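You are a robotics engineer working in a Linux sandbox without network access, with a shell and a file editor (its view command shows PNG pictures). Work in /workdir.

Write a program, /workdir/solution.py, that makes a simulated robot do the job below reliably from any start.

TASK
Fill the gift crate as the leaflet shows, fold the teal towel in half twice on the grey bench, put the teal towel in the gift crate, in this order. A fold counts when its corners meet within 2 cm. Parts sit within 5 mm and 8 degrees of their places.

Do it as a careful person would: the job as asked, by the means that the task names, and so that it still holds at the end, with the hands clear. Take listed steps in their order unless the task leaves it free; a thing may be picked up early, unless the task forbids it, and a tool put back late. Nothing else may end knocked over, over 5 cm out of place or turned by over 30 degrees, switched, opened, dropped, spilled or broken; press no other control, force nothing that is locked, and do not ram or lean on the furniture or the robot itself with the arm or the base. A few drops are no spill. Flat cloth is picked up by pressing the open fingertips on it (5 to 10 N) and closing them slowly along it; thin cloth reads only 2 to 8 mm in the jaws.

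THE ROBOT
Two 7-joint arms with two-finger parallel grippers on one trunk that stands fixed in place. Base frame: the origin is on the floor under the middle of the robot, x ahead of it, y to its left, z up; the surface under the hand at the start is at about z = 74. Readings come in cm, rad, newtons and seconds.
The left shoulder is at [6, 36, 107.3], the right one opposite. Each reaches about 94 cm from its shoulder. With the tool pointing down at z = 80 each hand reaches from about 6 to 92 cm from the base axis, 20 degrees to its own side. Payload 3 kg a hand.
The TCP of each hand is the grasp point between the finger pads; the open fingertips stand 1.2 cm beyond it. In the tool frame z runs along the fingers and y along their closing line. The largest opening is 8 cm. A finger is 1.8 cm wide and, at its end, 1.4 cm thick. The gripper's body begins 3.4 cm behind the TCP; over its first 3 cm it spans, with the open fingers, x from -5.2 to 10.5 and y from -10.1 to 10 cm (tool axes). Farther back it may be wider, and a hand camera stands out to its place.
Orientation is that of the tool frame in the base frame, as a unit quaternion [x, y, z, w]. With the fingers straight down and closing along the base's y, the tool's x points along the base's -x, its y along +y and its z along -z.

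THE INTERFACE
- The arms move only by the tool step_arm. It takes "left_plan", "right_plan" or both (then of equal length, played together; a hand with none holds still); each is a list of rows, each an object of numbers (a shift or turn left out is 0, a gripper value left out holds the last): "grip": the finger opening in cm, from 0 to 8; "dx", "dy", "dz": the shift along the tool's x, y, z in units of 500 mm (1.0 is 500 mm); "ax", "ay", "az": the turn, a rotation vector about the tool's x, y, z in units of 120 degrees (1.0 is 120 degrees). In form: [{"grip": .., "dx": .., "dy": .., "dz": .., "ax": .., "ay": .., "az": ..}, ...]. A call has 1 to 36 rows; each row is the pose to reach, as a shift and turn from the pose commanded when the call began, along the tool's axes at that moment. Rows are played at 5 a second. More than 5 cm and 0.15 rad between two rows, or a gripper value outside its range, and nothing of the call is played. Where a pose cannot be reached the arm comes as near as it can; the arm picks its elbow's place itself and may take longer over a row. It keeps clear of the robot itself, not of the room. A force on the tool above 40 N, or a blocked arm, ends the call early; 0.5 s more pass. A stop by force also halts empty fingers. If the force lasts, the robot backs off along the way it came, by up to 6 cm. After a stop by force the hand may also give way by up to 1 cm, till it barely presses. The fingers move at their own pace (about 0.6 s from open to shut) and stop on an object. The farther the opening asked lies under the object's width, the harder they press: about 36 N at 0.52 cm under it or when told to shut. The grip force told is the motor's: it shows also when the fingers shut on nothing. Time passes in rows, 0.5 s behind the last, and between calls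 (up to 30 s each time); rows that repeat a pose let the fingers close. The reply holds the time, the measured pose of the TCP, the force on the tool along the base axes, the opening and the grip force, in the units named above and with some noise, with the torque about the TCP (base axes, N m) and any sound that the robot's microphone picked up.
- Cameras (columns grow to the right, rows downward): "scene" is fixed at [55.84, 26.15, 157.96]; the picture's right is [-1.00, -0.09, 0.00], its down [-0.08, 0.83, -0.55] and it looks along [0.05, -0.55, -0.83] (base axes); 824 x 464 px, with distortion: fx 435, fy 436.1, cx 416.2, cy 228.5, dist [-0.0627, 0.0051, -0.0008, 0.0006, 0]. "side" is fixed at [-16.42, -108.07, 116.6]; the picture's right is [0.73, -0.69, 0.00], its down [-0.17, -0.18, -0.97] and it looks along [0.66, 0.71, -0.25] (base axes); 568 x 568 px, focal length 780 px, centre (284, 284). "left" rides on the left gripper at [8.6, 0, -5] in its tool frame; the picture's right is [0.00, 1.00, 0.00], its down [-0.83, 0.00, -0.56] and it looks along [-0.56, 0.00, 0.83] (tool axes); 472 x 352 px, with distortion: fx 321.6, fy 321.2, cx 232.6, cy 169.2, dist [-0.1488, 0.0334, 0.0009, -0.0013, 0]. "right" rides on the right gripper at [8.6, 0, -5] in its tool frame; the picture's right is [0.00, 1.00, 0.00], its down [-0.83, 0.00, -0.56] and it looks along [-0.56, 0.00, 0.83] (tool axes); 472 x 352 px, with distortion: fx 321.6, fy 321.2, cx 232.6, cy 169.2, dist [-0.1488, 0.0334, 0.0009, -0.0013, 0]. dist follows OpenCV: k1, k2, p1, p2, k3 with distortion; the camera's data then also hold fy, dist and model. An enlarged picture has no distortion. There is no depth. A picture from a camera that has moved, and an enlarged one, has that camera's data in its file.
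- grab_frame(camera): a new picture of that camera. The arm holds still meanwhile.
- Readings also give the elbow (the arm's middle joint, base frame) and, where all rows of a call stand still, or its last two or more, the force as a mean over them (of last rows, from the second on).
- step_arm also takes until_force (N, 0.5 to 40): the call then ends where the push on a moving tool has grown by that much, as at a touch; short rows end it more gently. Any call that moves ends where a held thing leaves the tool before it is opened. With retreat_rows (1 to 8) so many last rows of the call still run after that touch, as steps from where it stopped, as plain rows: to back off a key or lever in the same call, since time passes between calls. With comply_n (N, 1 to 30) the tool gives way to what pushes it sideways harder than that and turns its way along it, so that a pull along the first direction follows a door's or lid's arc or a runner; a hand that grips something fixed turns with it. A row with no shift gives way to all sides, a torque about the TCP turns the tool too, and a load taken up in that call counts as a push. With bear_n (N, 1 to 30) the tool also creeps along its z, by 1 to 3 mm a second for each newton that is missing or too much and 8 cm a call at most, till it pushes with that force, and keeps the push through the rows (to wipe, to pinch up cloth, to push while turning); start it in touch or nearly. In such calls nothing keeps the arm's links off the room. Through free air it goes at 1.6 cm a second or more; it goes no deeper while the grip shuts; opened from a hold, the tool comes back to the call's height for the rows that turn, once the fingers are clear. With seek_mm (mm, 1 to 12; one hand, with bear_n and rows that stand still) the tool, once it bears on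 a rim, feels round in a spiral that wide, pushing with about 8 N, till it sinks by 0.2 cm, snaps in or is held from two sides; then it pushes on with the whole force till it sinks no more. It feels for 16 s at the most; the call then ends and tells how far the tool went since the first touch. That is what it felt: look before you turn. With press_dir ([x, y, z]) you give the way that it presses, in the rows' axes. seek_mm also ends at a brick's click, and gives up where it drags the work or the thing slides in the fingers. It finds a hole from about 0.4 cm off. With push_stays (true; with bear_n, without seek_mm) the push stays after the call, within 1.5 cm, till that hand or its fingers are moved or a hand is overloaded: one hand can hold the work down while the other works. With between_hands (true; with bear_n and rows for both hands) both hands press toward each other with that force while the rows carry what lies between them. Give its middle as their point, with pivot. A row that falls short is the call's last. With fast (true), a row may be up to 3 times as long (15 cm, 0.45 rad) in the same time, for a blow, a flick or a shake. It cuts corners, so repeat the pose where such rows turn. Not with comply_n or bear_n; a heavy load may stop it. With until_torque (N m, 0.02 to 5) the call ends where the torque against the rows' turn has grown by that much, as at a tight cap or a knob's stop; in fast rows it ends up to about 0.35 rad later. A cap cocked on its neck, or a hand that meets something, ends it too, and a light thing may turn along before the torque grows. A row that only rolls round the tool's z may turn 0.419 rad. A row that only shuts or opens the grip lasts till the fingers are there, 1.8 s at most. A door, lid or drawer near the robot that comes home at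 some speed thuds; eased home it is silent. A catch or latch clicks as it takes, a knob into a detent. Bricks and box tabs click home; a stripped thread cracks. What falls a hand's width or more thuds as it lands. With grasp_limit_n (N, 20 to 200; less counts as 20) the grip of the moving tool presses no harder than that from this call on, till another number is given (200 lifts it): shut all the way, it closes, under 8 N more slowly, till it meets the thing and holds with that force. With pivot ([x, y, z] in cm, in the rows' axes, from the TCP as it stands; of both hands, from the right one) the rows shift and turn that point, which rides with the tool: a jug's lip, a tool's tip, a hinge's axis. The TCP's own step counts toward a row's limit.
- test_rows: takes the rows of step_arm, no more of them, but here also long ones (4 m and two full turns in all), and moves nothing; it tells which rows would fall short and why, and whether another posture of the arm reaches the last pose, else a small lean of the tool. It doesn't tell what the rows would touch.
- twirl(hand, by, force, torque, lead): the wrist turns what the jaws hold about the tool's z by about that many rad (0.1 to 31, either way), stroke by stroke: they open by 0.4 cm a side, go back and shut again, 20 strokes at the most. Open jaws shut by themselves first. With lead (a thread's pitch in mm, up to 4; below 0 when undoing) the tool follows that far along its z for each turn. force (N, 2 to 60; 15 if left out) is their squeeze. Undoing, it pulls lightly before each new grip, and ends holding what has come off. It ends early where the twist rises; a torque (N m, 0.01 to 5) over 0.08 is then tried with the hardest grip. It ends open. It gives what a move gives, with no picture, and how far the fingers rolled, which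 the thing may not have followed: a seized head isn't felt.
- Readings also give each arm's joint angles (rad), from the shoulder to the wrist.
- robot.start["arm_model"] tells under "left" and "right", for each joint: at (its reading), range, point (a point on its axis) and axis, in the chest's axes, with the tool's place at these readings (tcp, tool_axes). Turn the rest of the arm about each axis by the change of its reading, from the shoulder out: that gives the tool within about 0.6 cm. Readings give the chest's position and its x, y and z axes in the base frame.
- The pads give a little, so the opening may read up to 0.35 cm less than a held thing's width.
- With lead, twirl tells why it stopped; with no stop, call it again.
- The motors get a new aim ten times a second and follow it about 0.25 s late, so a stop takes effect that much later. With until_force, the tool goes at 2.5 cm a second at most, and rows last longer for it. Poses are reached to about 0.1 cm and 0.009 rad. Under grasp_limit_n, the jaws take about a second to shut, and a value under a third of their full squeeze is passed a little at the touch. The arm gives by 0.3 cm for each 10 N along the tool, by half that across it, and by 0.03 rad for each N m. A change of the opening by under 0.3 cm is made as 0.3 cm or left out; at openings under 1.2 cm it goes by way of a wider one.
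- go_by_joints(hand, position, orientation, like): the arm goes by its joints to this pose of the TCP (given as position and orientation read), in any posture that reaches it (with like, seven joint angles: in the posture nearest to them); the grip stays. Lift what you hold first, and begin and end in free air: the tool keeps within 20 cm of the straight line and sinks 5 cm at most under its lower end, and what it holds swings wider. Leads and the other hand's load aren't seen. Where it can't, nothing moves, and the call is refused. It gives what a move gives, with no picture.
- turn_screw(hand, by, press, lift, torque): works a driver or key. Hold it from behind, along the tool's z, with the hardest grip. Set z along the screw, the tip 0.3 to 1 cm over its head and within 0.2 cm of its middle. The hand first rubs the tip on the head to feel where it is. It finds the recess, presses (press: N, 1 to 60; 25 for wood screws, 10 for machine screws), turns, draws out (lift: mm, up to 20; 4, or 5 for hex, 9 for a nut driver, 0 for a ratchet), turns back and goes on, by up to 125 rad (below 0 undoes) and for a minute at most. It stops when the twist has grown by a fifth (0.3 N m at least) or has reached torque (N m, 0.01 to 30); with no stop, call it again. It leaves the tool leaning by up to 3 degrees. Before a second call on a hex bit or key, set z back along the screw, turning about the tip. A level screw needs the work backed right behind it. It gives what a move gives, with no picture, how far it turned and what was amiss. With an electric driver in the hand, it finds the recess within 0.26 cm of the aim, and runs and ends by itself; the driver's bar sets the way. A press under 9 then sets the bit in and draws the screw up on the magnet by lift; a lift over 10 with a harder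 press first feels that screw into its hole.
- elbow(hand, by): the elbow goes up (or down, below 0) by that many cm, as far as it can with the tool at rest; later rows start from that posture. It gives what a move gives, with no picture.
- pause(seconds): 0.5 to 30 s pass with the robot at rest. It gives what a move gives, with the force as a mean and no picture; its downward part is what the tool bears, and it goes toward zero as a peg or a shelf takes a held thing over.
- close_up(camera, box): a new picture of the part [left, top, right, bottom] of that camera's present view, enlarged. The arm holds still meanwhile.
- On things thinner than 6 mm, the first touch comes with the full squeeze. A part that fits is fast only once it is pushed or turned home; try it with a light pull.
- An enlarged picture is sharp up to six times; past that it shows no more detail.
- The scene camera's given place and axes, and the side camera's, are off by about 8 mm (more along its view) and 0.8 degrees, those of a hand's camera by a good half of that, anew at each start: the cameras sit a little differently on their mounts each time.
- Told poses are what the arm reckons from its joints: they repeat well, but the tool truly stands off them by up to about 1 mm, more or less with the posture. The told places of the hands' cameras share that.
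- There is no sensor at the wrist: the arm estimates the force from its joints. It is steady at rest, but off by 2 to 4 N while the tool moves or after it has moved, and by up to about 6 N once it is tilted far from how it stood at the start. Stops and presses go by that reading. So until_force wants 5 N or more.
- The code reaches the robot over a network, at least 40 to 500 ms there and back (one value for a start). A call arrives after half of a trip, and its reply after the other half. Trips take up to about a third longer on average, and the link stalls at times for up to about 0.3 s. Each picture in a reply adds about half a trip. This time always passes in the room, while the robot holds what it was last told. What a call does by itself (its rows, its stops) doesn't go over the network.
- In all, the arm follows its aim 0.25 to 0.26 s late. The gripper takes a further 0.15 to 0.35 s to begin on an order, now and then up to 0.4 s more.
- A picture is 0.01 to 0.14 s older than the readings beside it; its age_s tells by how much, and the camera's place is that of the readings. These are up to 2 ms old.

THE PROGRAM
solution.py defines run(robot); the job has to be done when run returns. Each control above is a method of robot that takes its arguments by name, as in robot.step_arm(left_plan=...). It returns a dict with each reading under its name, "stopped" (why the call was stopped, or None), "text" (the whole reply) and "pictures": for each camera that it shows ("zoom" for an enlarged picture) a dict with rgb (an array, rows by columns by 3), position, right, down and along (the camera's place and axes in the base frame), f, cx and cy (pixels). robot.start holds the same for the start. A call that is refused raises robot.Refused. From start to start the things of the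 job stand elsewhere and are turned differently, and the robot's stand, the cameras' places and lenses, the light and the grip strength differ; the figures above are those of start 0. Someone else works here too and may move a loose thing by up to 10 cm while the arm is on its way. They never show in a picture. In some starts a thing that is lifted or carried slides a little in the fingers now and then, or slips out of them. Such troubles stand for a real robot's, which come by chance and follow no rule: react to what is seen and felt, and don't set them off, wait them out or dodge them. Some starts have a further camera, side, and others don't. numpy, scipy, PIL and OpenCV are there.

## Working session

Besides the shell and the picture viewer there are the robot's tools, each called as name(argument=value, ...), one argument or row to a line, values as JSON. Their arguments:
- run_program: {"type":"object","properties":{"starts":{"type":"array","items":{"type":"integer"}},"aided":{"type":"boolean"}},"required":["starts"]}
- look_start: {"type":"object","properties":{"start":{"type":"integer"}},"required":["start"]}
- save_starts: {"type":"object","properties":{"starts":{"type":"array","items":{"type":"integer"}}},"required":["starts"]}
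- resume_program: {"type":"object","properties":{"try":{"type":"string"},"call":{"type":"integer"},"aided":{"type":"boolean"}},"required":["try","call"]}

Start 0 reads:
time: 0.0
left_position: [48.5, -0.18, 106.41]
left_orientation: [-0.001, 1.0, 0.0, -0.001]
left_wrist_force: [0.0, 0.0, 0.0]
left_moment: [0.0, 0.0, 0.0]
left_width: 8.01
left_finger_force: 0.2
left_joint angles: [0.574, 0.04, 0.133, 2.039, -0.005, 1.065, 0.71]
left_elbow: [13.31, 30.0, 138.6]
right_position: [42.86, -44.92, 103.5]
right_orientation: [0.0, 1.0, -0.001, 0.0]
right_wrist_force: [0.0, 0.0, 0.0]
right_moment: [0.0, 0.0, 0.0]
right_width: 8.01
right_finger_force: 0.1
right_joint angles: [-0.244, -0.478, 0.005, 2.651, 0.002, 0.969, -0.239]
right_elbow: [-1.01, -34.17, 139.1]
chest position: [0.01, 0.01, 107.3]
chest axes: [[1.0, 0.0004, 0.0], [-0.0004, 1.0, 0.0], [0.0, 0.0, 1.0]]
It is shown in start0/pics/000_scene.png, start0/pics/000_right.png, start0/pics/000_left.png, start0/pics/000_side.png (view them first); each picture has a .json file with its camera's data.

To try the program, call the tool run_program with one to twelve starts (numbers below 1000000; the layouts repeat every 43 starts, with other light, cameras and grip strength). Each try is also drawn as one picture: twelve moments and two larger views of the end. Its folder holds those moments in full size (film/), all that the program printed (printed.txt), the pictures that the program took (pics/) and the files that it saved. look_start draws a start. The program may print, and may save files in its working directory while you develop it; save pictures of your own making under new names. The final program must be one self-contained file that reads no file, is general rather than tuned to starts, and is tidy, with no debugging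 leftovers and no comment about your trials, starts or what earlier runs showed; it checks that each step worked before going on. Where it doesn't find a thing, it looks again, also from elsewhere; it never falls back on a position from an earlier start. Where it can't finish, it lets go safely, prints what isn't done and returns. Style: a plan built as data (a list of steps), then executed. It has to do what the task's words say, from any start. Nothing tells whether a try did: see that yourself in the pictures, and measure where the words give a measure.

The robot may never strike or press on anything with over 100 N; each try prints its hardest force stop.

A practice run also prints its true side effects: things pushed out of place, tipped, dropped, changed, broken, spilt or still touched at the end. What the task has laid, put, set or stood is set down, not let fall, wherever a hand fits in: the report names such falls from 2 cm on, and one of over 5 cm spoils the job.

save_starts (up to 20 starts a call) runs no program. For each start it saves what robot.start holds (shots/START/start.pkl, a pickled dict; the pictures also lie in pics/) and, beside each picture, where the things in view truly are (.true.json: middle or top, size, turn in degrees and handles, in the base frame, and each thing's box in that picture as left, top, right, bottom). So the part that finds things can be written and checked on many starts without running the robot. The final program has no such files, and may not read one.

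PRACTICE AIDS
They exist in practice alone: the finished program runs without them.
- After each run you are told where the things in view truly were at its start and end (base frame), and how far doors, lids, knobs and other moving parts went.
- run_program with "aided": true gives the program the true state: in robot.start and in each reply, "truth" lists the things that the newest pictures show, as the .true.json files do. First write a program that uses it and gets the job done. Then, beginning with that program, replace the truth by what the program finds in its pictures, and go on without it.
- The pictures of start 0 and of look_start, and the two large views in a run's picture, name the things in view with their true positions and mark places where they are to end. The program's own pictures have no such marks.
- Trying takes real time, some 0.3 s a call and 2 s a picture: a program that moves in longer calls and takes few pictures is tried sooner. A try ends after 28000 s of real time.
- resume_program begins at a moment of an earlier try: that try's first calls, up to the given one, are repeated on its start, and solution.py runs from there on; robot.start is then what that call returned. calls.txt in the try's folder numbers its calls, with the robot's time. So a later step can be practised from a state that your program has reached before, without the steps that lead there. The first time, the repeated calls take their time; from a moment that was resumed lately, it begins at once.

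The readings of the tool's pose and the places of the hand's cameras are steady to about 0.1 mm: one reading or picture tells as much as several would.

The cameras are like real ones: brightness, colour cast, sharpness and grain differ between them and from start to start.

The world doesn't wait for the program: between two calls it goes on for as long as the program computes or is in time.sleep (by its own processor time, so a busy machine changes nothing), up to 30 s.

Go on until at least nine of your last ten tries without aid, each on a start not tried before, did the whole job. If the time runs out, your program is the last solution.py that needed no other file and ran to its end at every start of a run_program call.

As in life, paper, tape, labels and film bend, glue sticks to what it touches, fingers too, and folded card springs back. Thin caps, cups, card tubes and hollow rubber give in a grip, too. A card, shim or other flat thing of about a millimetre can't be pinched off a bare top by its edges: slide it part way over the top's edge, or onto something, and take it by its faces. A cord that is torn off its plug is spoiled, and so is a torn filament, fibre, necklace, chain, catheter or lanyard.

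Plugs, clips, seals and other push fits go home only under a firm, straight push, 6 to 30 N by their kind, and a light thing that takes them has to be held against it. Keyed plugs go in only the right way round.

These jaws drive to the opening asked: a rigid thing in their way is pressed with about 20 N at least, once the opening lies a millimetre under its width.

```bash
cd /workdir; ls -laR . | head -60; cat start0/pics/*.json; nproc; free -g; python3 -c "import cv2, scipy, numpy; print(cv2.__version__, scipy.__version__, numpy.__version__)"; pip list 2>/dev/null | head -80
```

```text
.:
total 16
drwxr-xr-x  4 agent agent 4096 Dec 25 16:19 .
drwxr-xr-x 22 root  root  4096 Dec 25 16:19 ..
drwxr-xr-x  2 agent agent 4096 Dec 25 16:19 pics
drwxr-xr-x  3 agent agent 4096 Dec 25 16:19 start0

./pics:
total 8
drwxr-xr-x 2 agent agent 4096 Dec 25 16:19 .
drwxr-xr-x 4 agent agent 4096 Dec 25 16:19 ..

./start0:
total 12
drwxr-xr-x 3 agent agent 4096 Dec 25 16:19 .
drwxr-xr-x 4 agent agent 4096 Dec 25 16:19 ..
drwxr-xr-x 2 agent agent 4096 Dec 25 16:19 pics

./start0/pics:
total 1424
drwxr-xr-x 2 agent agent   4096 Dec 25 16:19 .
drwxr-xr-x 3 agent agent   4096 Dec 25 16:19 ..
-rw-r--r-- 1 agent agent    272 Jan  1  1970 000_left.json
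-rw-r--r-- 1 agent agent 234400 Jan  1  1970 000_left.png
-rw-r--r-- 1 agent agent    275 Jan  1  1970 000_right.json
-rw-r--r-- 1 agent agent 209926 Jan  1  1970 000_right.png
-rw-r--r-- 1 agent agent    275 Jan  1  1970 000_scene.json
-rw-r--r-- 1 agent agent 525604 Jan  1  1970 000_scene.png
-rw-r--r-- 1 agent agent    198 Jan  1  1970 000_side.json
-rw-r--r-- 1 agent agent 450756 Jan  1  1970 000_side.png
{"position": [39.88, -0.16, 111.48], "right": [-0.0018, 1.0, -0.0003], "down": [0.8287, 0.0016, 0.5598], "along": [0.5598, 0.0008, -0.8287], "f": 321.6, "cx": 232.6, "cy": 169.2, "fy": 321.2, "dist": [-0.1488, 0.0334, 0.0009, -0.0013, 0], "model": "radial", "age_s": 0.03}{"position": [34.18, -44.98, 108.55], "right": [-0.0013, 1.0, -0.0014], "down": [0.8279, 0.0019, 0.5609], "along": [0.5609, -0.0004, -0.8279], "f": 321.6, "cx": 232.6, "cy": 169.2, "fy": 321.2, "dist": [-0.1488, 0.0334, 0.0009, -0.0013, 0], "model": "radial", "age_s": 0.036}{"position": [55.84, 26.15, 157.96], "right": [-0.9958, -0.0912, 0.0], "down": [-0.076, 0.8294, -0.5535], "along": [0.0505, -0.5512, -0.8329], "f": 435.0, "cx": 416.2, "cy": 228.5, "fy": 436.1, "dist": [-0.0627, 0.0051, -0.0008, 0.0006, 0], "model": "radial", "age_s": 0.039}{"position": [-16.42, -108.07, 116.6], "right": [0.7282, -0.6854, 0.0], "down": [-0.1711, -0.1818, -0.9683], "along": [0.6637, 0.7052, -0.2497], "f": 780.3, "cx": 284.0, "cy": 284.0, "age_s": 0.063}2
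               total        used        free      shared  buff/cache   available
Mem:               3           0           3           0           0           3
Swap:              0           0           0
4.12.0 1.16.1 2.3.5
```

View /workdir/start0/pics/000_scene.png

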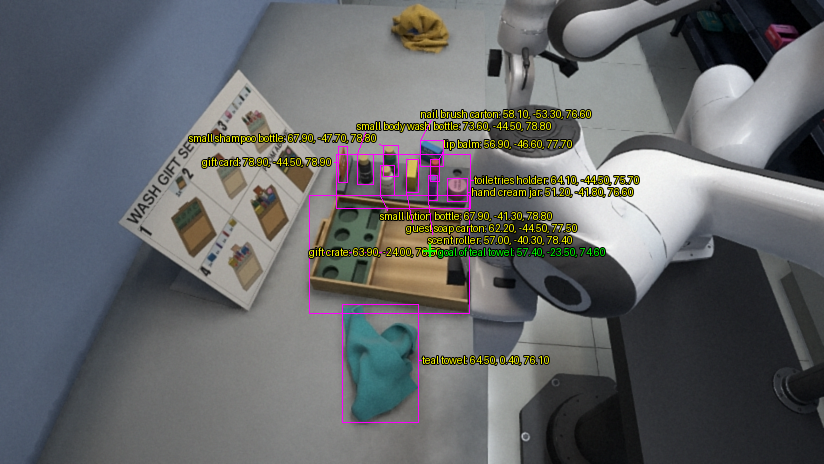

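View /workdir/start0/pics/000_right.png

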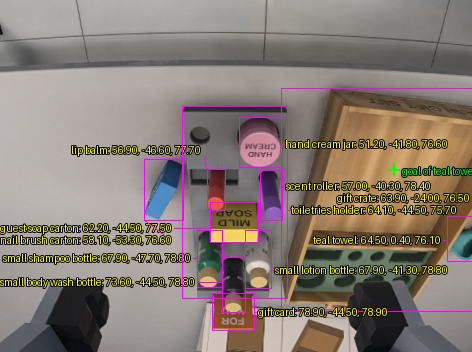

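View /workdir/start0/pics/000_left.png

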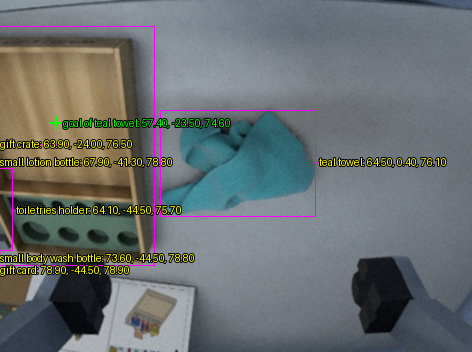

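View /workdir/start0/pics/000_side.png

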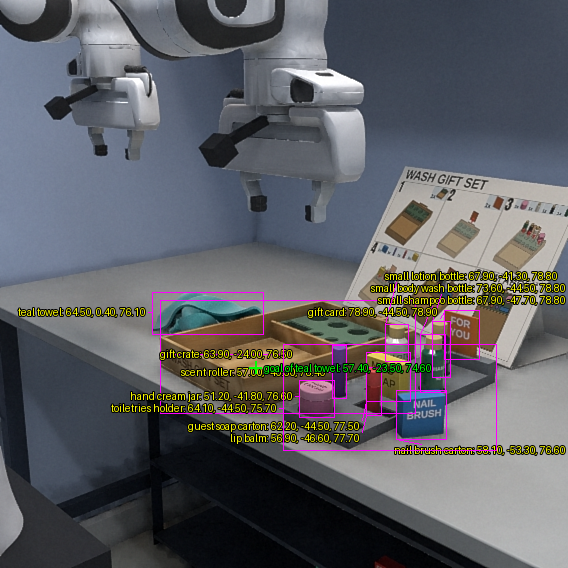

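save_starts(
  starts=[0,1,2,3,4,5,6,7,8,9,10,11,12,13,14,15,16,17,18,19],
)

```text
shots/0: start.pkl, pics/000_scene.true.json, pics/000_right.true.json, pics/000_left.true.json, pics/000_side.true.json
shots/1: start.pkl, pics/000_scene.true.json, pics/000_right.true.json, pics/000_left.true.json, pics/000_side.true.json
shots/2: start.pkl, pics/000_scene.true.json, pics/000_right.true.json, pics/000_left.true.json, pics/000_side.true.json
shots/3: start.pkl, pics/000_scene.true.json, pics/000_right.true.json, pics/000_left.true.json, pics/000_side.true.json
shots/4: start.pkl, pics/000_scene.true.json, pics/000_right.true.json, pics/000_left.true.json, pics/000_side.true.json
shots/5: start.pkl, pics/000_scene.true.json, pics/000_right.true.json, pics/000_left.true.json, pics/000_side.true.json
shots/6: start.pkl, pics/000_scene.true.json, pics/000_right.true.json, pics/000_left.true.json, pics/000_side.true.json
shots/7: start.pkl, pics/000_scene.true.json, pics/000_right.true.json, pics/000_left.true.json, pics/000_side.true.json
shots/8: start.pkl, pics/000_scene.true.json, pics/000_right.true.json, pics/000_left.true.json, pics/000_side.true.json
shots/9: start.pkl, pics/000_scene.true.json, pics/000_right.true.json, pics/000_left.true.json, pics/000_side.true.json
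shots/10: start.pkl, pics/000_scene.true.json, pics/000_right.true.json, pics/000_left.true.json, pics/000_side.true.json
shots/11: start.pkl, pics/000_scene.true.json, pics/000_right.true.json, pics/000_left.true.json, pics/000_side.true.json
shots/12: start.pkl, pics/000_scene.true.json, pics/000_right.true.json, pics/000_left.true.json, pics/000_side.true.json
shots/13: start.pkl, pics/000_scene.true.json, pics/000_right.true.json, pics/000_left.true.json, pics/000_side.true.json
shots/14: start.pkl, pics/000_scene.true.json, pics/000_right.true.json, pics/000_left.true.json, pics/000_side.true.json
shots/15: start.pkl, pics/000_scene.true.json, pics/000_right.true.json, pics/000_left.true.json, pics/000_side.true.json
shots/16: start.pkl, pics/000_scene.true.json, pics/000_right.true.json, pics/000_left.true.json, pics/000_side.true.json
shots/17: start.pkl, pics/000_scene.true.json, pics/000_right.true.json, pics/000_left.true.json, pics/000_side.true.json
shots/18: start.pkl, pics/000_scene.true.json, pics/000_right.true.json, pics/000_left.true.json, pics/000_side.true.json
shots/19: start.pkl, pics/000_scene.true.json, pics/000_right.true.json, pics/000_left.true.json, pics/000_side.true.json
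```

```bash
cd /workdir; ls -R shots/0 shots/1; cat shots/0/pics/000_scene.true.json; python3 -c "
import pickle
d=pickle.load(open('shots/0/start.pkl','rb'))
for k,v in d.items():
    if k=='pictures':
        for c,p in v.items(): print(c,{a:(b if a!='rgb' else b.shape) for a,b in p.items()})
    else: print(k,':',v)
"
```

```text
shots/0:
pics
start.pkl

shots/0/pics:
000_left.json
000_left.png
000_left.true.json
000_right.json
000_right.png
000_right.true.json
000_scene.json
000_scene.png
000_scene.true.json
000_side.json
000_side.png
000_side.true.json

shots/1:
pics
start.pkl

shots/1/pics:
000_left.json
000_left.png
000_left.true.json
000_right.json
000_right.png
000_right.true.json
000_scene.json
000_scene.png
000_scene.true.json
000_side.json
000_side.png
000_side.true.json
{"time_s": 0.0, "things": [{"name": "gift crate", "centre": [63.9, -24.0, 76.5], "size": [22.2, 34.6, 5.0], "yaw": -94.0, "tilt": 0, "foot_top_z": [74.0, 79.0], "box": [309, 195, 469, 313]}, {"name": "small shampoo bottle", "centre": [67.9, -47.7, 78.8], "size": [3.2, 3.2, 8.8], "yaw": -90.0, "tilt": 0, "foot_top_z": [74.4, 83.2], "box": [383, 145, 398, 176]}, {"name": "small body wash bottle", "centre": [73.6, -44.5, 78.8], "size": [3.2, 3.2, 8.8], "yaw": -90.0, "tilt": 0, "foot_top_z": [74.4, 83.2], "box": [357, 154, 373, 184]}, {"name": "small lotion bottle", "centre": [67.9, -41.3, 78.8], "size": [3.2, 3.2, 8.8], "yaw": -90.0, "tilt": 0, "foot_top_z": [74.4, 83.2], "box": [380, 165, 394, 195]}, {"name": "hand cream jar", "centre": [51.2, -41.8, 76.6], "size": [4.4, 4.4, 4.4], "yaw": -90.0, "tilt": 0, "foot_top_z": [74.4, 78.8], "box": [447, 178, 467, 201]}, {"name": "guest soap carton", "centre": [62.2, -44.5, 77.5], "size": [5.8, 2.2, 6.2], "yaw": -90.0, "tilt": 0, "foot_top_z": [74.4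, 80.6], "box": [406, 159, 418, 192]}, {"name": "lip balm", "centre": [56.9, -46.6, 77.7], "size": [1.9, 1.9, 6.6], "yaw": -167.0, "tilt": 0, "foot_top_z": [74.4, 81.0], "box": [430, 159, 439, 181]}, {"name": "scent roller", "centre": [57.0, -40.3, 78.4], "size": [1.9, 1.9, 8.0], "yaw": -90.0, "tilt": 0, "foot_top_z": [74.4, 82.4], "box": [428, 175, 437, 200]}, {"name": "nail brush carton", "centre": [58.1, -53.3, 76.6], "size": [5.6, 2.0, 5.2], "yaw": 151.0, "tilt": 0, "foot_top_z": [74.0, 79.2], "box": [420, 140, 443, 166]}, {"name": "gift card", "centre": [78.9, -44.5, 78.9], "size": [6.0, 0.3, 9.0], "yaw": -90.0, "tilt": 0, "foot_top_z": [74.4, 83.4], "box": [338, 146, 347, 182]}, {"name": "teal towel", "centre": [64.5, 0.4, 76.1], "corners": [[56.6, 4.3, 74.3], [58.8, -6.6, 76.6], [73.5, -10.3, 74.3], [67.0, 10.6, 74.3]], "top_z": 79.6, "own_corners": [[57.9, -1.8, 77.0], [63.5, 4.5, 74.2], [56.6, 4.3, 74.3], [73.5, -10.3, 74.3]], "lies_open": 0.25, "box": [342, 304, 418, 422]}, {"name": "grey bench", "top": [83.5, -38.5, 74.0], "size": [181.0, 79.0], "yaw": -90.0}, {"name": "gift crate", "top": [57.4, -23.5, 74.6], "size": [21.0, 20.4], "yaw": -94.0}, {"name": "toiletries holder", "centre": [64.1, -44.5, 75.7], "size": [11.6, 31.7, 3.4], "yaw": -90.0, "tilt": 0, "foot_top_z": [74.0, 77.4], "box": [336, 154, 470, 208]}]}stopped : None
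text : time: 0.0
left_position: [48.5, -0.18, 106.41]
left_orientation: [-0.001, 1.0, 0.0, -0.001]
left_wrist_force: [0.0, 0.0, 0.0]
left_moment: [0.0, 0.0, 0.0]
left_width: 8.01
left_finger_force: 0.2
left_joint angles: [0.574, 0.04, 0.133, 2.039, -0.005, 1.065, 0.71]
left_elbow: [13.31, 30.0, 138.6]
right_position: [42.86, -44.92, 103.5]
right_orientation: [0.0, 1.0, -0.001, 0.0]
right_wrist_force: [0.0, 0.0, 0.0]
right_moment: [0.0, 0.0, 0.0]
right_width: 8.01
right_finger_force: 0.1
right_joint angles: [-0.244, -0.478, 0.005, 2.651, 0.002, 0.969, -0.239]
right_elbow: [-1.01, -34.17, 139.1]
chest position: [0.01, 0.01, 107.3]
chest axes: [[1.0, 0.0004, 0.0], [-0.0004, 1.0, 0.0], [0.0, 0.0, 1.0]]
time : 0.0
left_position : [48.5, -0.18, 106.41]
left_orientation : [-0.001, 1.0, 0.0, -0.001]
left_wrist_force : [0.0, 0.0, 0.0]
left_moment : [0.0, 0.0, 0.0]
left_width : 8.01
left_finger_force : 0.2
left_joint angles : [0.574, 0.04, 0.133, 2.039, -0.005, 1.065, 0.71]
left_elbow : [13.31, 30.0, 138.6]
right_position : [42.86, -44.92, 103.5]
right_orientation : [0.0, 1.0, -0.001, 0.0]
right_wrist_force : [0.0, 0.0, 0.0]
right_moment : [0.0, 0.0, 0.0]
right_width : 8.01
right_finger_force : 0.1
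right_joint angles : [-0.244, -0.478, 0.005, 2.651, 0.002, 0.969, -0.239]
right_elbow : [-1.01, -34.17, 139.1]
chest position : [0.01, 0.01, 107.3]
chest axes : [[1.0, 0.0004, 0.0], [-0.0004, 1.0, 0.0], [0.0, 0.0, 1.0]]
scene {'position': array([ 55.84,  26.15, 157.96]), 'right': array([-0.9958, -0.0912,  0.    ]), 'down': array([-0.076 ,  0.8294, -0.5535]), 'along': array([ 0.0505, -0.5512, -0.8329]), 'f': 435.0, 'cx': 416.2, 'cy': 228.5, 'fy': 436.1, 'dist': array([-0.0627,  0.0051, -0.0008,  0.0006,  0.    ]), 'model': 'radial', 'age_s': 0.039, 'rgb': (464, 824, 3)}
right {'position': array([ 34.18, -44.98, 108.55]), 'right': array([-0.0013,  1.    , -0.0014]), 'down': array([0.8279, 0.0019, 0.5609]), 'along': array([ 5.609e-01, -4.000e-04, -8.279e-01]), 'f': 321.6, 'cx': 232.6, 'cy': 169.2, 'fy': 321.2, 'dist': array([-0.1488,  0.0334,  0.0009, -0.0013,  0.    ]), 'model': 'radial', 'age_s': 0.036, 'rgb': (352, 472, 3)}
left {'position': array([ 39.88,  -0.16, 111.48]), 'right': array([-1.8e-03,  1.0e+00, -3.0e-04]), 'down': array([0.8287, 0.0016, 0.5598]), 'along': array([ 5.598e-01,  8.000e-04, -8.287e-01]), 'f': 321.6, 'cx': 232.6, 'cy': 169.2, 'fy': 321.2, 'dist': array([-0.1488,  0.0334,  0.0009, -0.0013,  0.    ]), 'model': 'radial', 'age_s': 0.03, 'rgb': (352, 472, 3)}
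side {'position': array([ -16.42, -108.07,  116.6 ]), 'right': array([ 0.7282, -0.6854,  0.    ]), 'down': array([-0.1711, -0.1818, -0.9683]), 'along': array([ 0.6637,  0.7052, -0.2497]), 'f': 780.3, 'cx': 284.0, 'cy': 284.0, 'age_s': 0.063, 'rgb': (568, 568, 3)}
arm_model : {'left': {'at': [0.57421, 0.03962, 0.13282, 2.0382, -0.00559, 1.06517, 0.71017], 'range': [[-2.86234, 2.86234], [-1.72788, 1.72788], [-2.86234, 2.86234], [0.10472, 3.03687], [-2.86234, 2.86234], [-0.57596, 3.12414], [-3.64774, 2.07694]], 'point': [[6.0, 36.0, 0.0], [6.0, 36.0, 0.0], [7.05, 35.32, 31.58], [13.32, 29.96, 31.25], [41.85, 5.51, 19.83], [41.85, 5.51, 19.83], [48.52, -0.22, 9.12]], 'axis': [[0.0, 0.0, -1.0], [0.5431, 0.8396, 0.0], [-0.0332, 0.0215, -0.9992], [0.6495, 0.7604, -0.0052], [-0.6632, 0.5698, 0.4853], [0.6515, 0.7586, -0.0004], [0.0011, -0.0004, 1.0]], 'slides': [False, False, False, False, False, False, False], 'tcp': [48.5, -0.21, -0.88], 'tool_axes': [[-1.0, -0.0006, 0.0011], [-0.0006, 1.0, 0.0004], [-0.0011, 0.0004, -1.0]]}, 'right': {'at': [-0.244, -0.47909, 0.00593, 2.65185, 0.00209, 0.96813, -0.23981], 'range': [[-2.86234, 2.86234], [-1.72788, 1.72788], [-2.86234, 2.86234], [0.10472, 3.03687], [-2.86234, 2.86234], [-0.57596, 3.12414], [-3.64774, 2.07694]], 'point': [[6.0, -36.0, 0.0], [6.0, -36.0, 0.0], [-8.13, -32.48, 28.04], [-1.02, -34.2, 31.85], [34.26, -42.83, 16.9], [34.26, -42.83, 16.9], [42.81, -44.93, 6.2]], 'axis': [[0.0, 0.0, 1.0], [0.2416, 0.9704, 0.0], [-0.4473, 0.1113, 0.8874], [0.2364, 0.9716, -0.0027], [0.8004, -0.1964, -0.5663], [0.2376, 0.9714, -0.001], [0.0004, -0.0011, -1.0]], 'slides': [False, False, False, False, False, False, False], 'tcp': [42.82, -44.94, -3.8], 'tool_axes': [[-1.0, 0.0001, -0.0004], [0.0001, 1.0, -0.0011], [0.0004, -0.0011, -1.0]]}}
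```

save_starts(
  starts=[20,21,22,23,24,25,26,27,28,29,30,31,32,33,34,35,36,37,38,39],
)

```text
shots/20: start.pkl, pics/000_scene.true.json, pics/000_right.true.json, pics/000_left.true.json, pics/000_side.true.json
shots/21: start.pkl, pics/000_scene.true.json, pics/000_right.true.json, pics/000_left.true.json, pics/000_side.true.json
shots/22: start.pkl, pics/000_scene.true.json, pics/000_right.true.json, pics/000_left.true.json, pics/000_side.true.json
shots/23: start.pkl, pics/000_scene.true.json, pics/000_right.true.json, pics/000_left.true.json, pics/000_side.true.json
shots/24: start.pkl, pics/000_scene.true.json, pics/000_right.true.json, pics/000_left.true.json, pics/000_side.true.json
shots/25: start.pkl, pics/000_scene.true.json, pics/000_right.true.json, pics/000_left.true.json, pics/000_side.true.json
shots/26: start.pkl, pics/000_scene.true.json, pics/000_right.true.json, pics/000_left.true.json, pics/000_side.true.json
shots/27: start.pkl, pics/000_scene.true.json, pics/000_right.true.json, pics/000_left.true.json, pics/000_side.true.json
shots/28: start.pkl, pics/000_scene.true.json, pics/000_right.true.json, pics/000_left.true.json, pics/000_side.true.json
shots/29: start.pkl, pics/000_scene.true.json, pics/000_right.true.json, pics/000_left.true.json, pics/000_side.true.json
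shots/30: start.pkl, pics/000_scene.true.json, pics/000_right.true.json, pics/000_left.true.json, pics/000_side.true.json
shots/31: start.pkl, pics/000_scene.true.json, pics/000_right.true.json, pics/000_left.true.json, pics/000_side.true.json
shots/32: start.pkl, pics/000_scene.true.json, pics/000_right.true.json, pics/000_left.true.json, pics/000_side.true.json
shots/33: start.pkl, pics/000_scene.true.json, pics/000_right.true.json, pics/000_left.true.json, pics/000_side.true.json
shots/34: start.pkl, pics/000_scene.true.json, pics/000_right.true.json, pics/000_left.true.json, pics/000_side.true.json
shots/35: start.pkl, pics/000_scene.true.json, pics/000_right.true.json, pics/000_left.true.json, pics/000_side.true.json
shots/36: start.pkl, pics/000_scene.true.json, pics/000_right.true.json, pics/000_left.true.json, pics/000_side.true.json
shots/37: start.pkl, pics/000_scene.true.json, pics/000_right.true.json, pics/000_left.true.json, pics/000_side.true.json
shots/38: start.pkl, pics/000_scene.true.json, pics/000_right.true.json, pics/000_left.true.json, pics/000_side.true.json
shots/39: start.pkl, pics/000_scene.true.json, pics/000_right.true.json, pics/000_left.true.json, pics/000_side.true.json
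```

```bash
cd /workdir; mkdir -p v; cat > mont.py <<'E'
import sys,cv2,numpy as np
def mont(ims,cols,out,scale=1.0,labels=None):
    ims=[cv2.resize(i,None,fx=scale,fy=scale,interpolation=cv2.INTER_AREA if scale<1 else cv2.INTER_CUBIC) for i in ims]
    h=max(i.shape[0] for i in ims);w=max(i.shape[1] for i in ims)
    rows=(len(ims)+cols-1)//cols
    M=np.zeros((rows*h,cols*w,3),np.uint8)
    for k,i in enumerate(ims):
        if i.ndim==2:i=cv2.cvtColor(i,cv2.COLOR_GRAY2BGR)
        i=i.copy()
        if labels: cv2.putText(i,str(labels[k]),(4,16),0,0.5,(0,255,255),1)
        M[k//cols*h:k//cols*h+i.shape[0],k%cols*w:k%cols*w+i.shape[1]]=i
    cv2.imwrite(out,M)
if __name__=='__main__':
    out,cols,scale=sys.argv[1],int(sys.argv[2]),float(sys.argv[3])
    fs=sys.argv[4:]
    mont([cv2.imread(f) for f in fs],cols,out,scale,[f[-30:] for f in fs])
E
python3 mont.py v/a.png 2 1 shots/{0,1,2,3,4,5}/pics/000_scene.png; python3 mont.py v/b.png 2 1 shots/{6,7,8,9,10,11}/pics/000_scene.png
python3 - <<'E'
import json,pickle
for s in range(40):
    d=pickle.load(open(f'shots/{s}/start.pkl','rb'))
    T={}
    for c in d['pictures']:
        for t in json.load(open(f'shots/{s}/pics/000_{c}.true.json'))['things']:
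            T[t['name']+('_top' if 'top' in t else '')]=t
    c=T['gift crate'];h=T['toiletries holder'];tw=T['teal towel'];b=T['grey bench_top']
    print(s,list(d['pictures']),'crate',c['centre'],c['size'],c['yaw'],'hold',h['centre'],h['size'],h['yaw'],'tw',tw['centre'],tw['lies_open'],'bench',b['top'],b['size'],b['yaw'],len(T))
E
```

```text
0 ['scene', 'right', 'left', 'side'] crate [63.9, -24.0, 76.5] [22.2, 34.6, 5.0] -94.0 hold [64.1, -44.5, 75.7] [11.6, 31.7, 3.4] -90.0 tw [64.5, 0.4, 76.1] 0.25 bench [83.5, -38.5, 74.0] [181.0, 79.0] -90.0 14
1 ['scene', 'right', 'left', 'side'] crate [62.8, -23.6, 76.5] [22.2, 34.6, 5.0] -91.0 hold [64.2, -47.0, 75.7] [11.6, 31.7, 3.4] -92.0 tw [62.0, 3.0, 76.3] 0.24 bench [83.5, -38.5, 74.0] [181.0, 79.0] -90.0 14
2 ['scene', 'right', 'left', 'side'] crate [58.1, -19.9, 76.5] [22.2, 34.6, 5.0] -91.0 hold [59.1, -39.5, 75.7] [11.6, 31.7, 3.4] -90.0 tw [61.8, 7.8, 76.2] 0.24 bench [78.5, -33.5, 74.0] [181.0, 79.0] -90.0 15
3 ['scene', 'right', 'left', 'side'] crate [60.0, -24.7, 76.5] [22.2, 34.6, 5.0] -87.0 hold [59.1, -44.5, 75.7] [11.6, 31.7, 3.4] -90.0 tw [53.1, 9.6, 76.1] 0.24 bench [78.5, -38.5, 74.0] [181.0, 79.0] -90.0 14
4 ['scene', 'right', 'left', 'side'] crate [65.6, -15.5, 76.5] [22.2, 34.6, 5.0] -89.0 hold [64.1, -34.5, 75.7] [11.6, 31.7, 3.4] -90.0 tw [62.9, 13.9, 76.4] 0.21 bench [83.5, -28.5, 74.0] [181.0, 79.0] -90.0 14Traceback (most recent call last):
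  File "<stdin>", line 8, in <module>
KeyError: 'toiletries holder'
```

View /workdir/v/a.png

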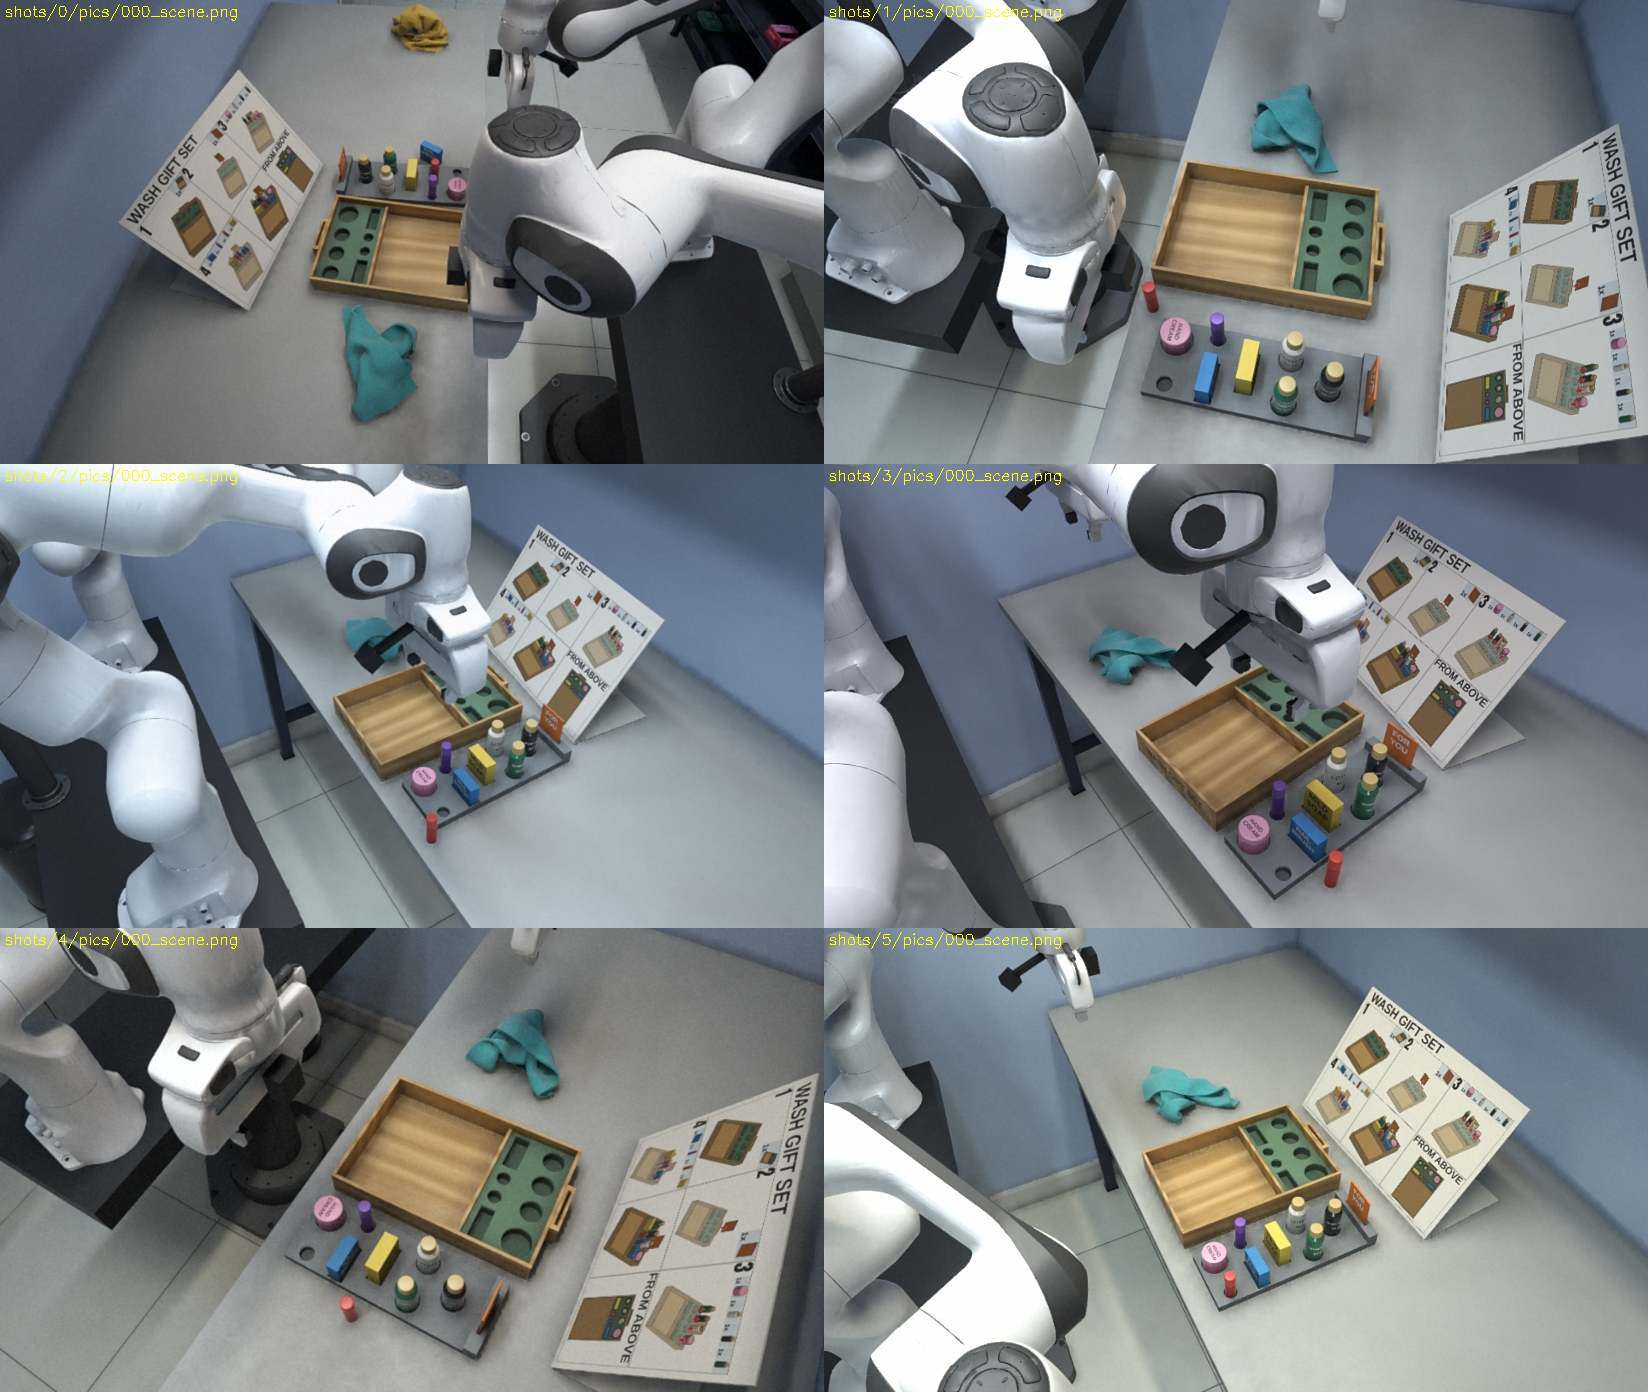

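View /workdir/v/b.png

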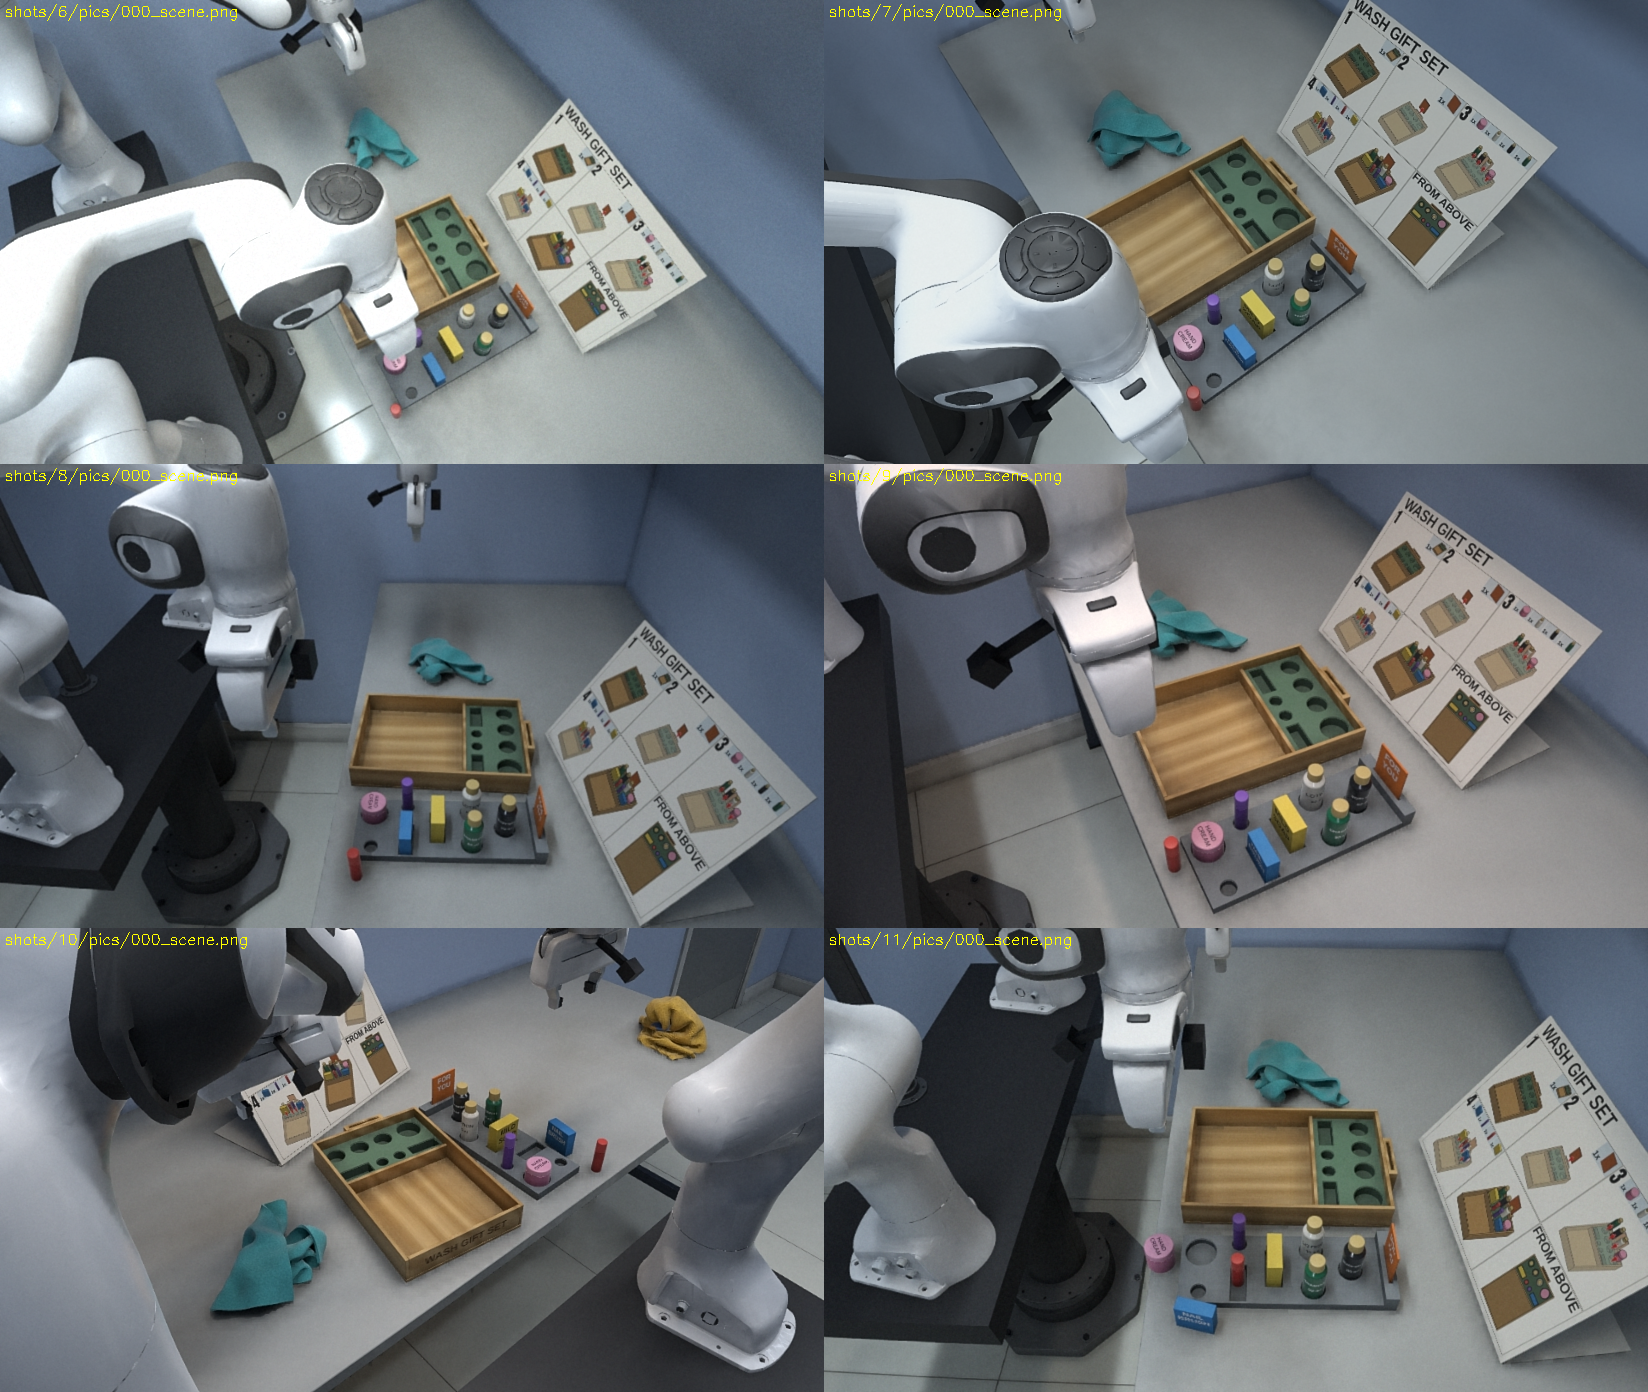

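```bash
cd /workdir; cat > tr.py <<'E'
import json,pickle,numpy as np
def load(s):
    d=pickle.load(open(f'/workdir/shots/{s}/start.pkl','rb'))
    T={}
    for c in d['pictures']:
        for t in json.load(open(f'/workdir/shots/{s}/pics/000_{c}.true.json'))['things']:
            T[t['name']+('_top' if 'top' in t else '')]=t
    return d,T
E
python3 - <<'E'
from tr import *
names=set()
for s in range(40):
    d,T=load(s); names|=set(T)
    c=T['gift crate'];h=T.get('toiletries holder',{});tw=T['teal towel'];b=T['grey bench_top']
    print(s,len(d['pictures']),'cr',c['centre'],c['yaw'],'h',h.get('centre'),h.get('yaw'),'tw',tw['centre'][:2],tw['lies_open'],'b',b['top'],'L',np.round(d['left_position']),'R',np.round(d['right_position']))
print(names)
E
```

```text
0 4 cr [63.9, -24.0, 76.5] -94.0 h [64.1, -44.5, 75.7] -90.0 tw [64.5, 0.4] 0.25 b [83.5, -38.5, 74.0] L [ 48.  -0. 106.] R [ 43. -45. 104.]
1 4 cr [62.8, -23.6, 76.5] -91.0 h [64.2, -47.0, 75.7] -92.0 tw [62.0, 3.0] 0.24 b [83.5, -38.5, 74.0] L [ 67.   2. 102.] R [ 45. -50.  99.]
2 4 cr [58.1, -19.9, 76.5] -91.0 h [59.1, -39.5, 75.7] -90.0 tw [61.8, 7.8] 0.24 b [78.5, -33.5, 74.0] L [58. -2. 99.] R [ 43. -43. 109.]
3 4 cr [60.0, -24.7, 76.5] -87.0 h [59.1, -44.5, 75.7] -90.0 tw [53.1, 9.6] 0.24 b [78.5, -38.5, 74.0] L [ 48.   8. 106.] R [ 46. -43. 107.]
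4 4 cr [65.6, -15.5, 76.5] -89.0 h [64.1, -34.5, 75.7] -90.0 tw [62.9, 13.9] 0.21 b [83.5, -28.5, 74.0] L [ 63.  14. 100.] R [ 48. -33. 105.]
5 4 cr [70.1, -20.6, 76.5] -91.0 h None None tw [67.3, 7.5] 0.23 b [88.5, -33.5, 74.0] L [ 48.   2. 109.] R [ 27. -72. 101.]
6 4 cr [58.6, -20.3, 76.5] -93.0 h [59.0, -39.5, 75.7] -90.0 tw [67.3, 15.0] 0.23 b [78.5, -33.5, 74.0] L [ 64.  18. 103.] R [ 45. -34. 108.]
7 4 cr [70.0, -25.0, 76.5] -92.0 h [69.1, -44.5, 75.7] -90.0 tw [70.4, 2.7] 0.23 b [88.5, -38.5, 74.0] L [ 65.   2. 105.] R [ 45. -50.  99.]
8 4 cr [73.6, -18.8, 76.5] -92.0 h [74.1, -39.5, 75.7] -90.0 tw [72.9, 10.3] 0.23 b [93.5, -33.5, 74.0] L [ 67.  19. 106.] R [ 52. -44. 106.]
9 4 cr [70.6, -18.8, 76.5] -92.0 h [69.0, -39.5, 75.7] -90.0 tw [69.2, 9.8] 0.24 b [88.5, -33.5, 74.0] L [ 61.  13. 107.] R [ 48. -35. 109.]
10 4 cr [49.7, -18.5, 76.5] -99.0 h [49.1, -39.5, 75.7] -90.0 tw [49.9, 8.8] 0.24 b [68.5, -33.5, 74.0] L [ 52.   2. 102.] R [ 43. -49. 105.]
11 4 cr [60.1, -19.5, 76.5] -90.0 h [59.1, -39.5, 75.7] -90.0 tw [59.9, 5.2] 0.24 b [78.5, -33.5, 74.0] L [ 48.   4. 103.] R [ 43. -36. 107.]Traceback (most recent call last):
  File "<stdin>", line 5, in <module>
KeyError: 'grey bench_top'
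```

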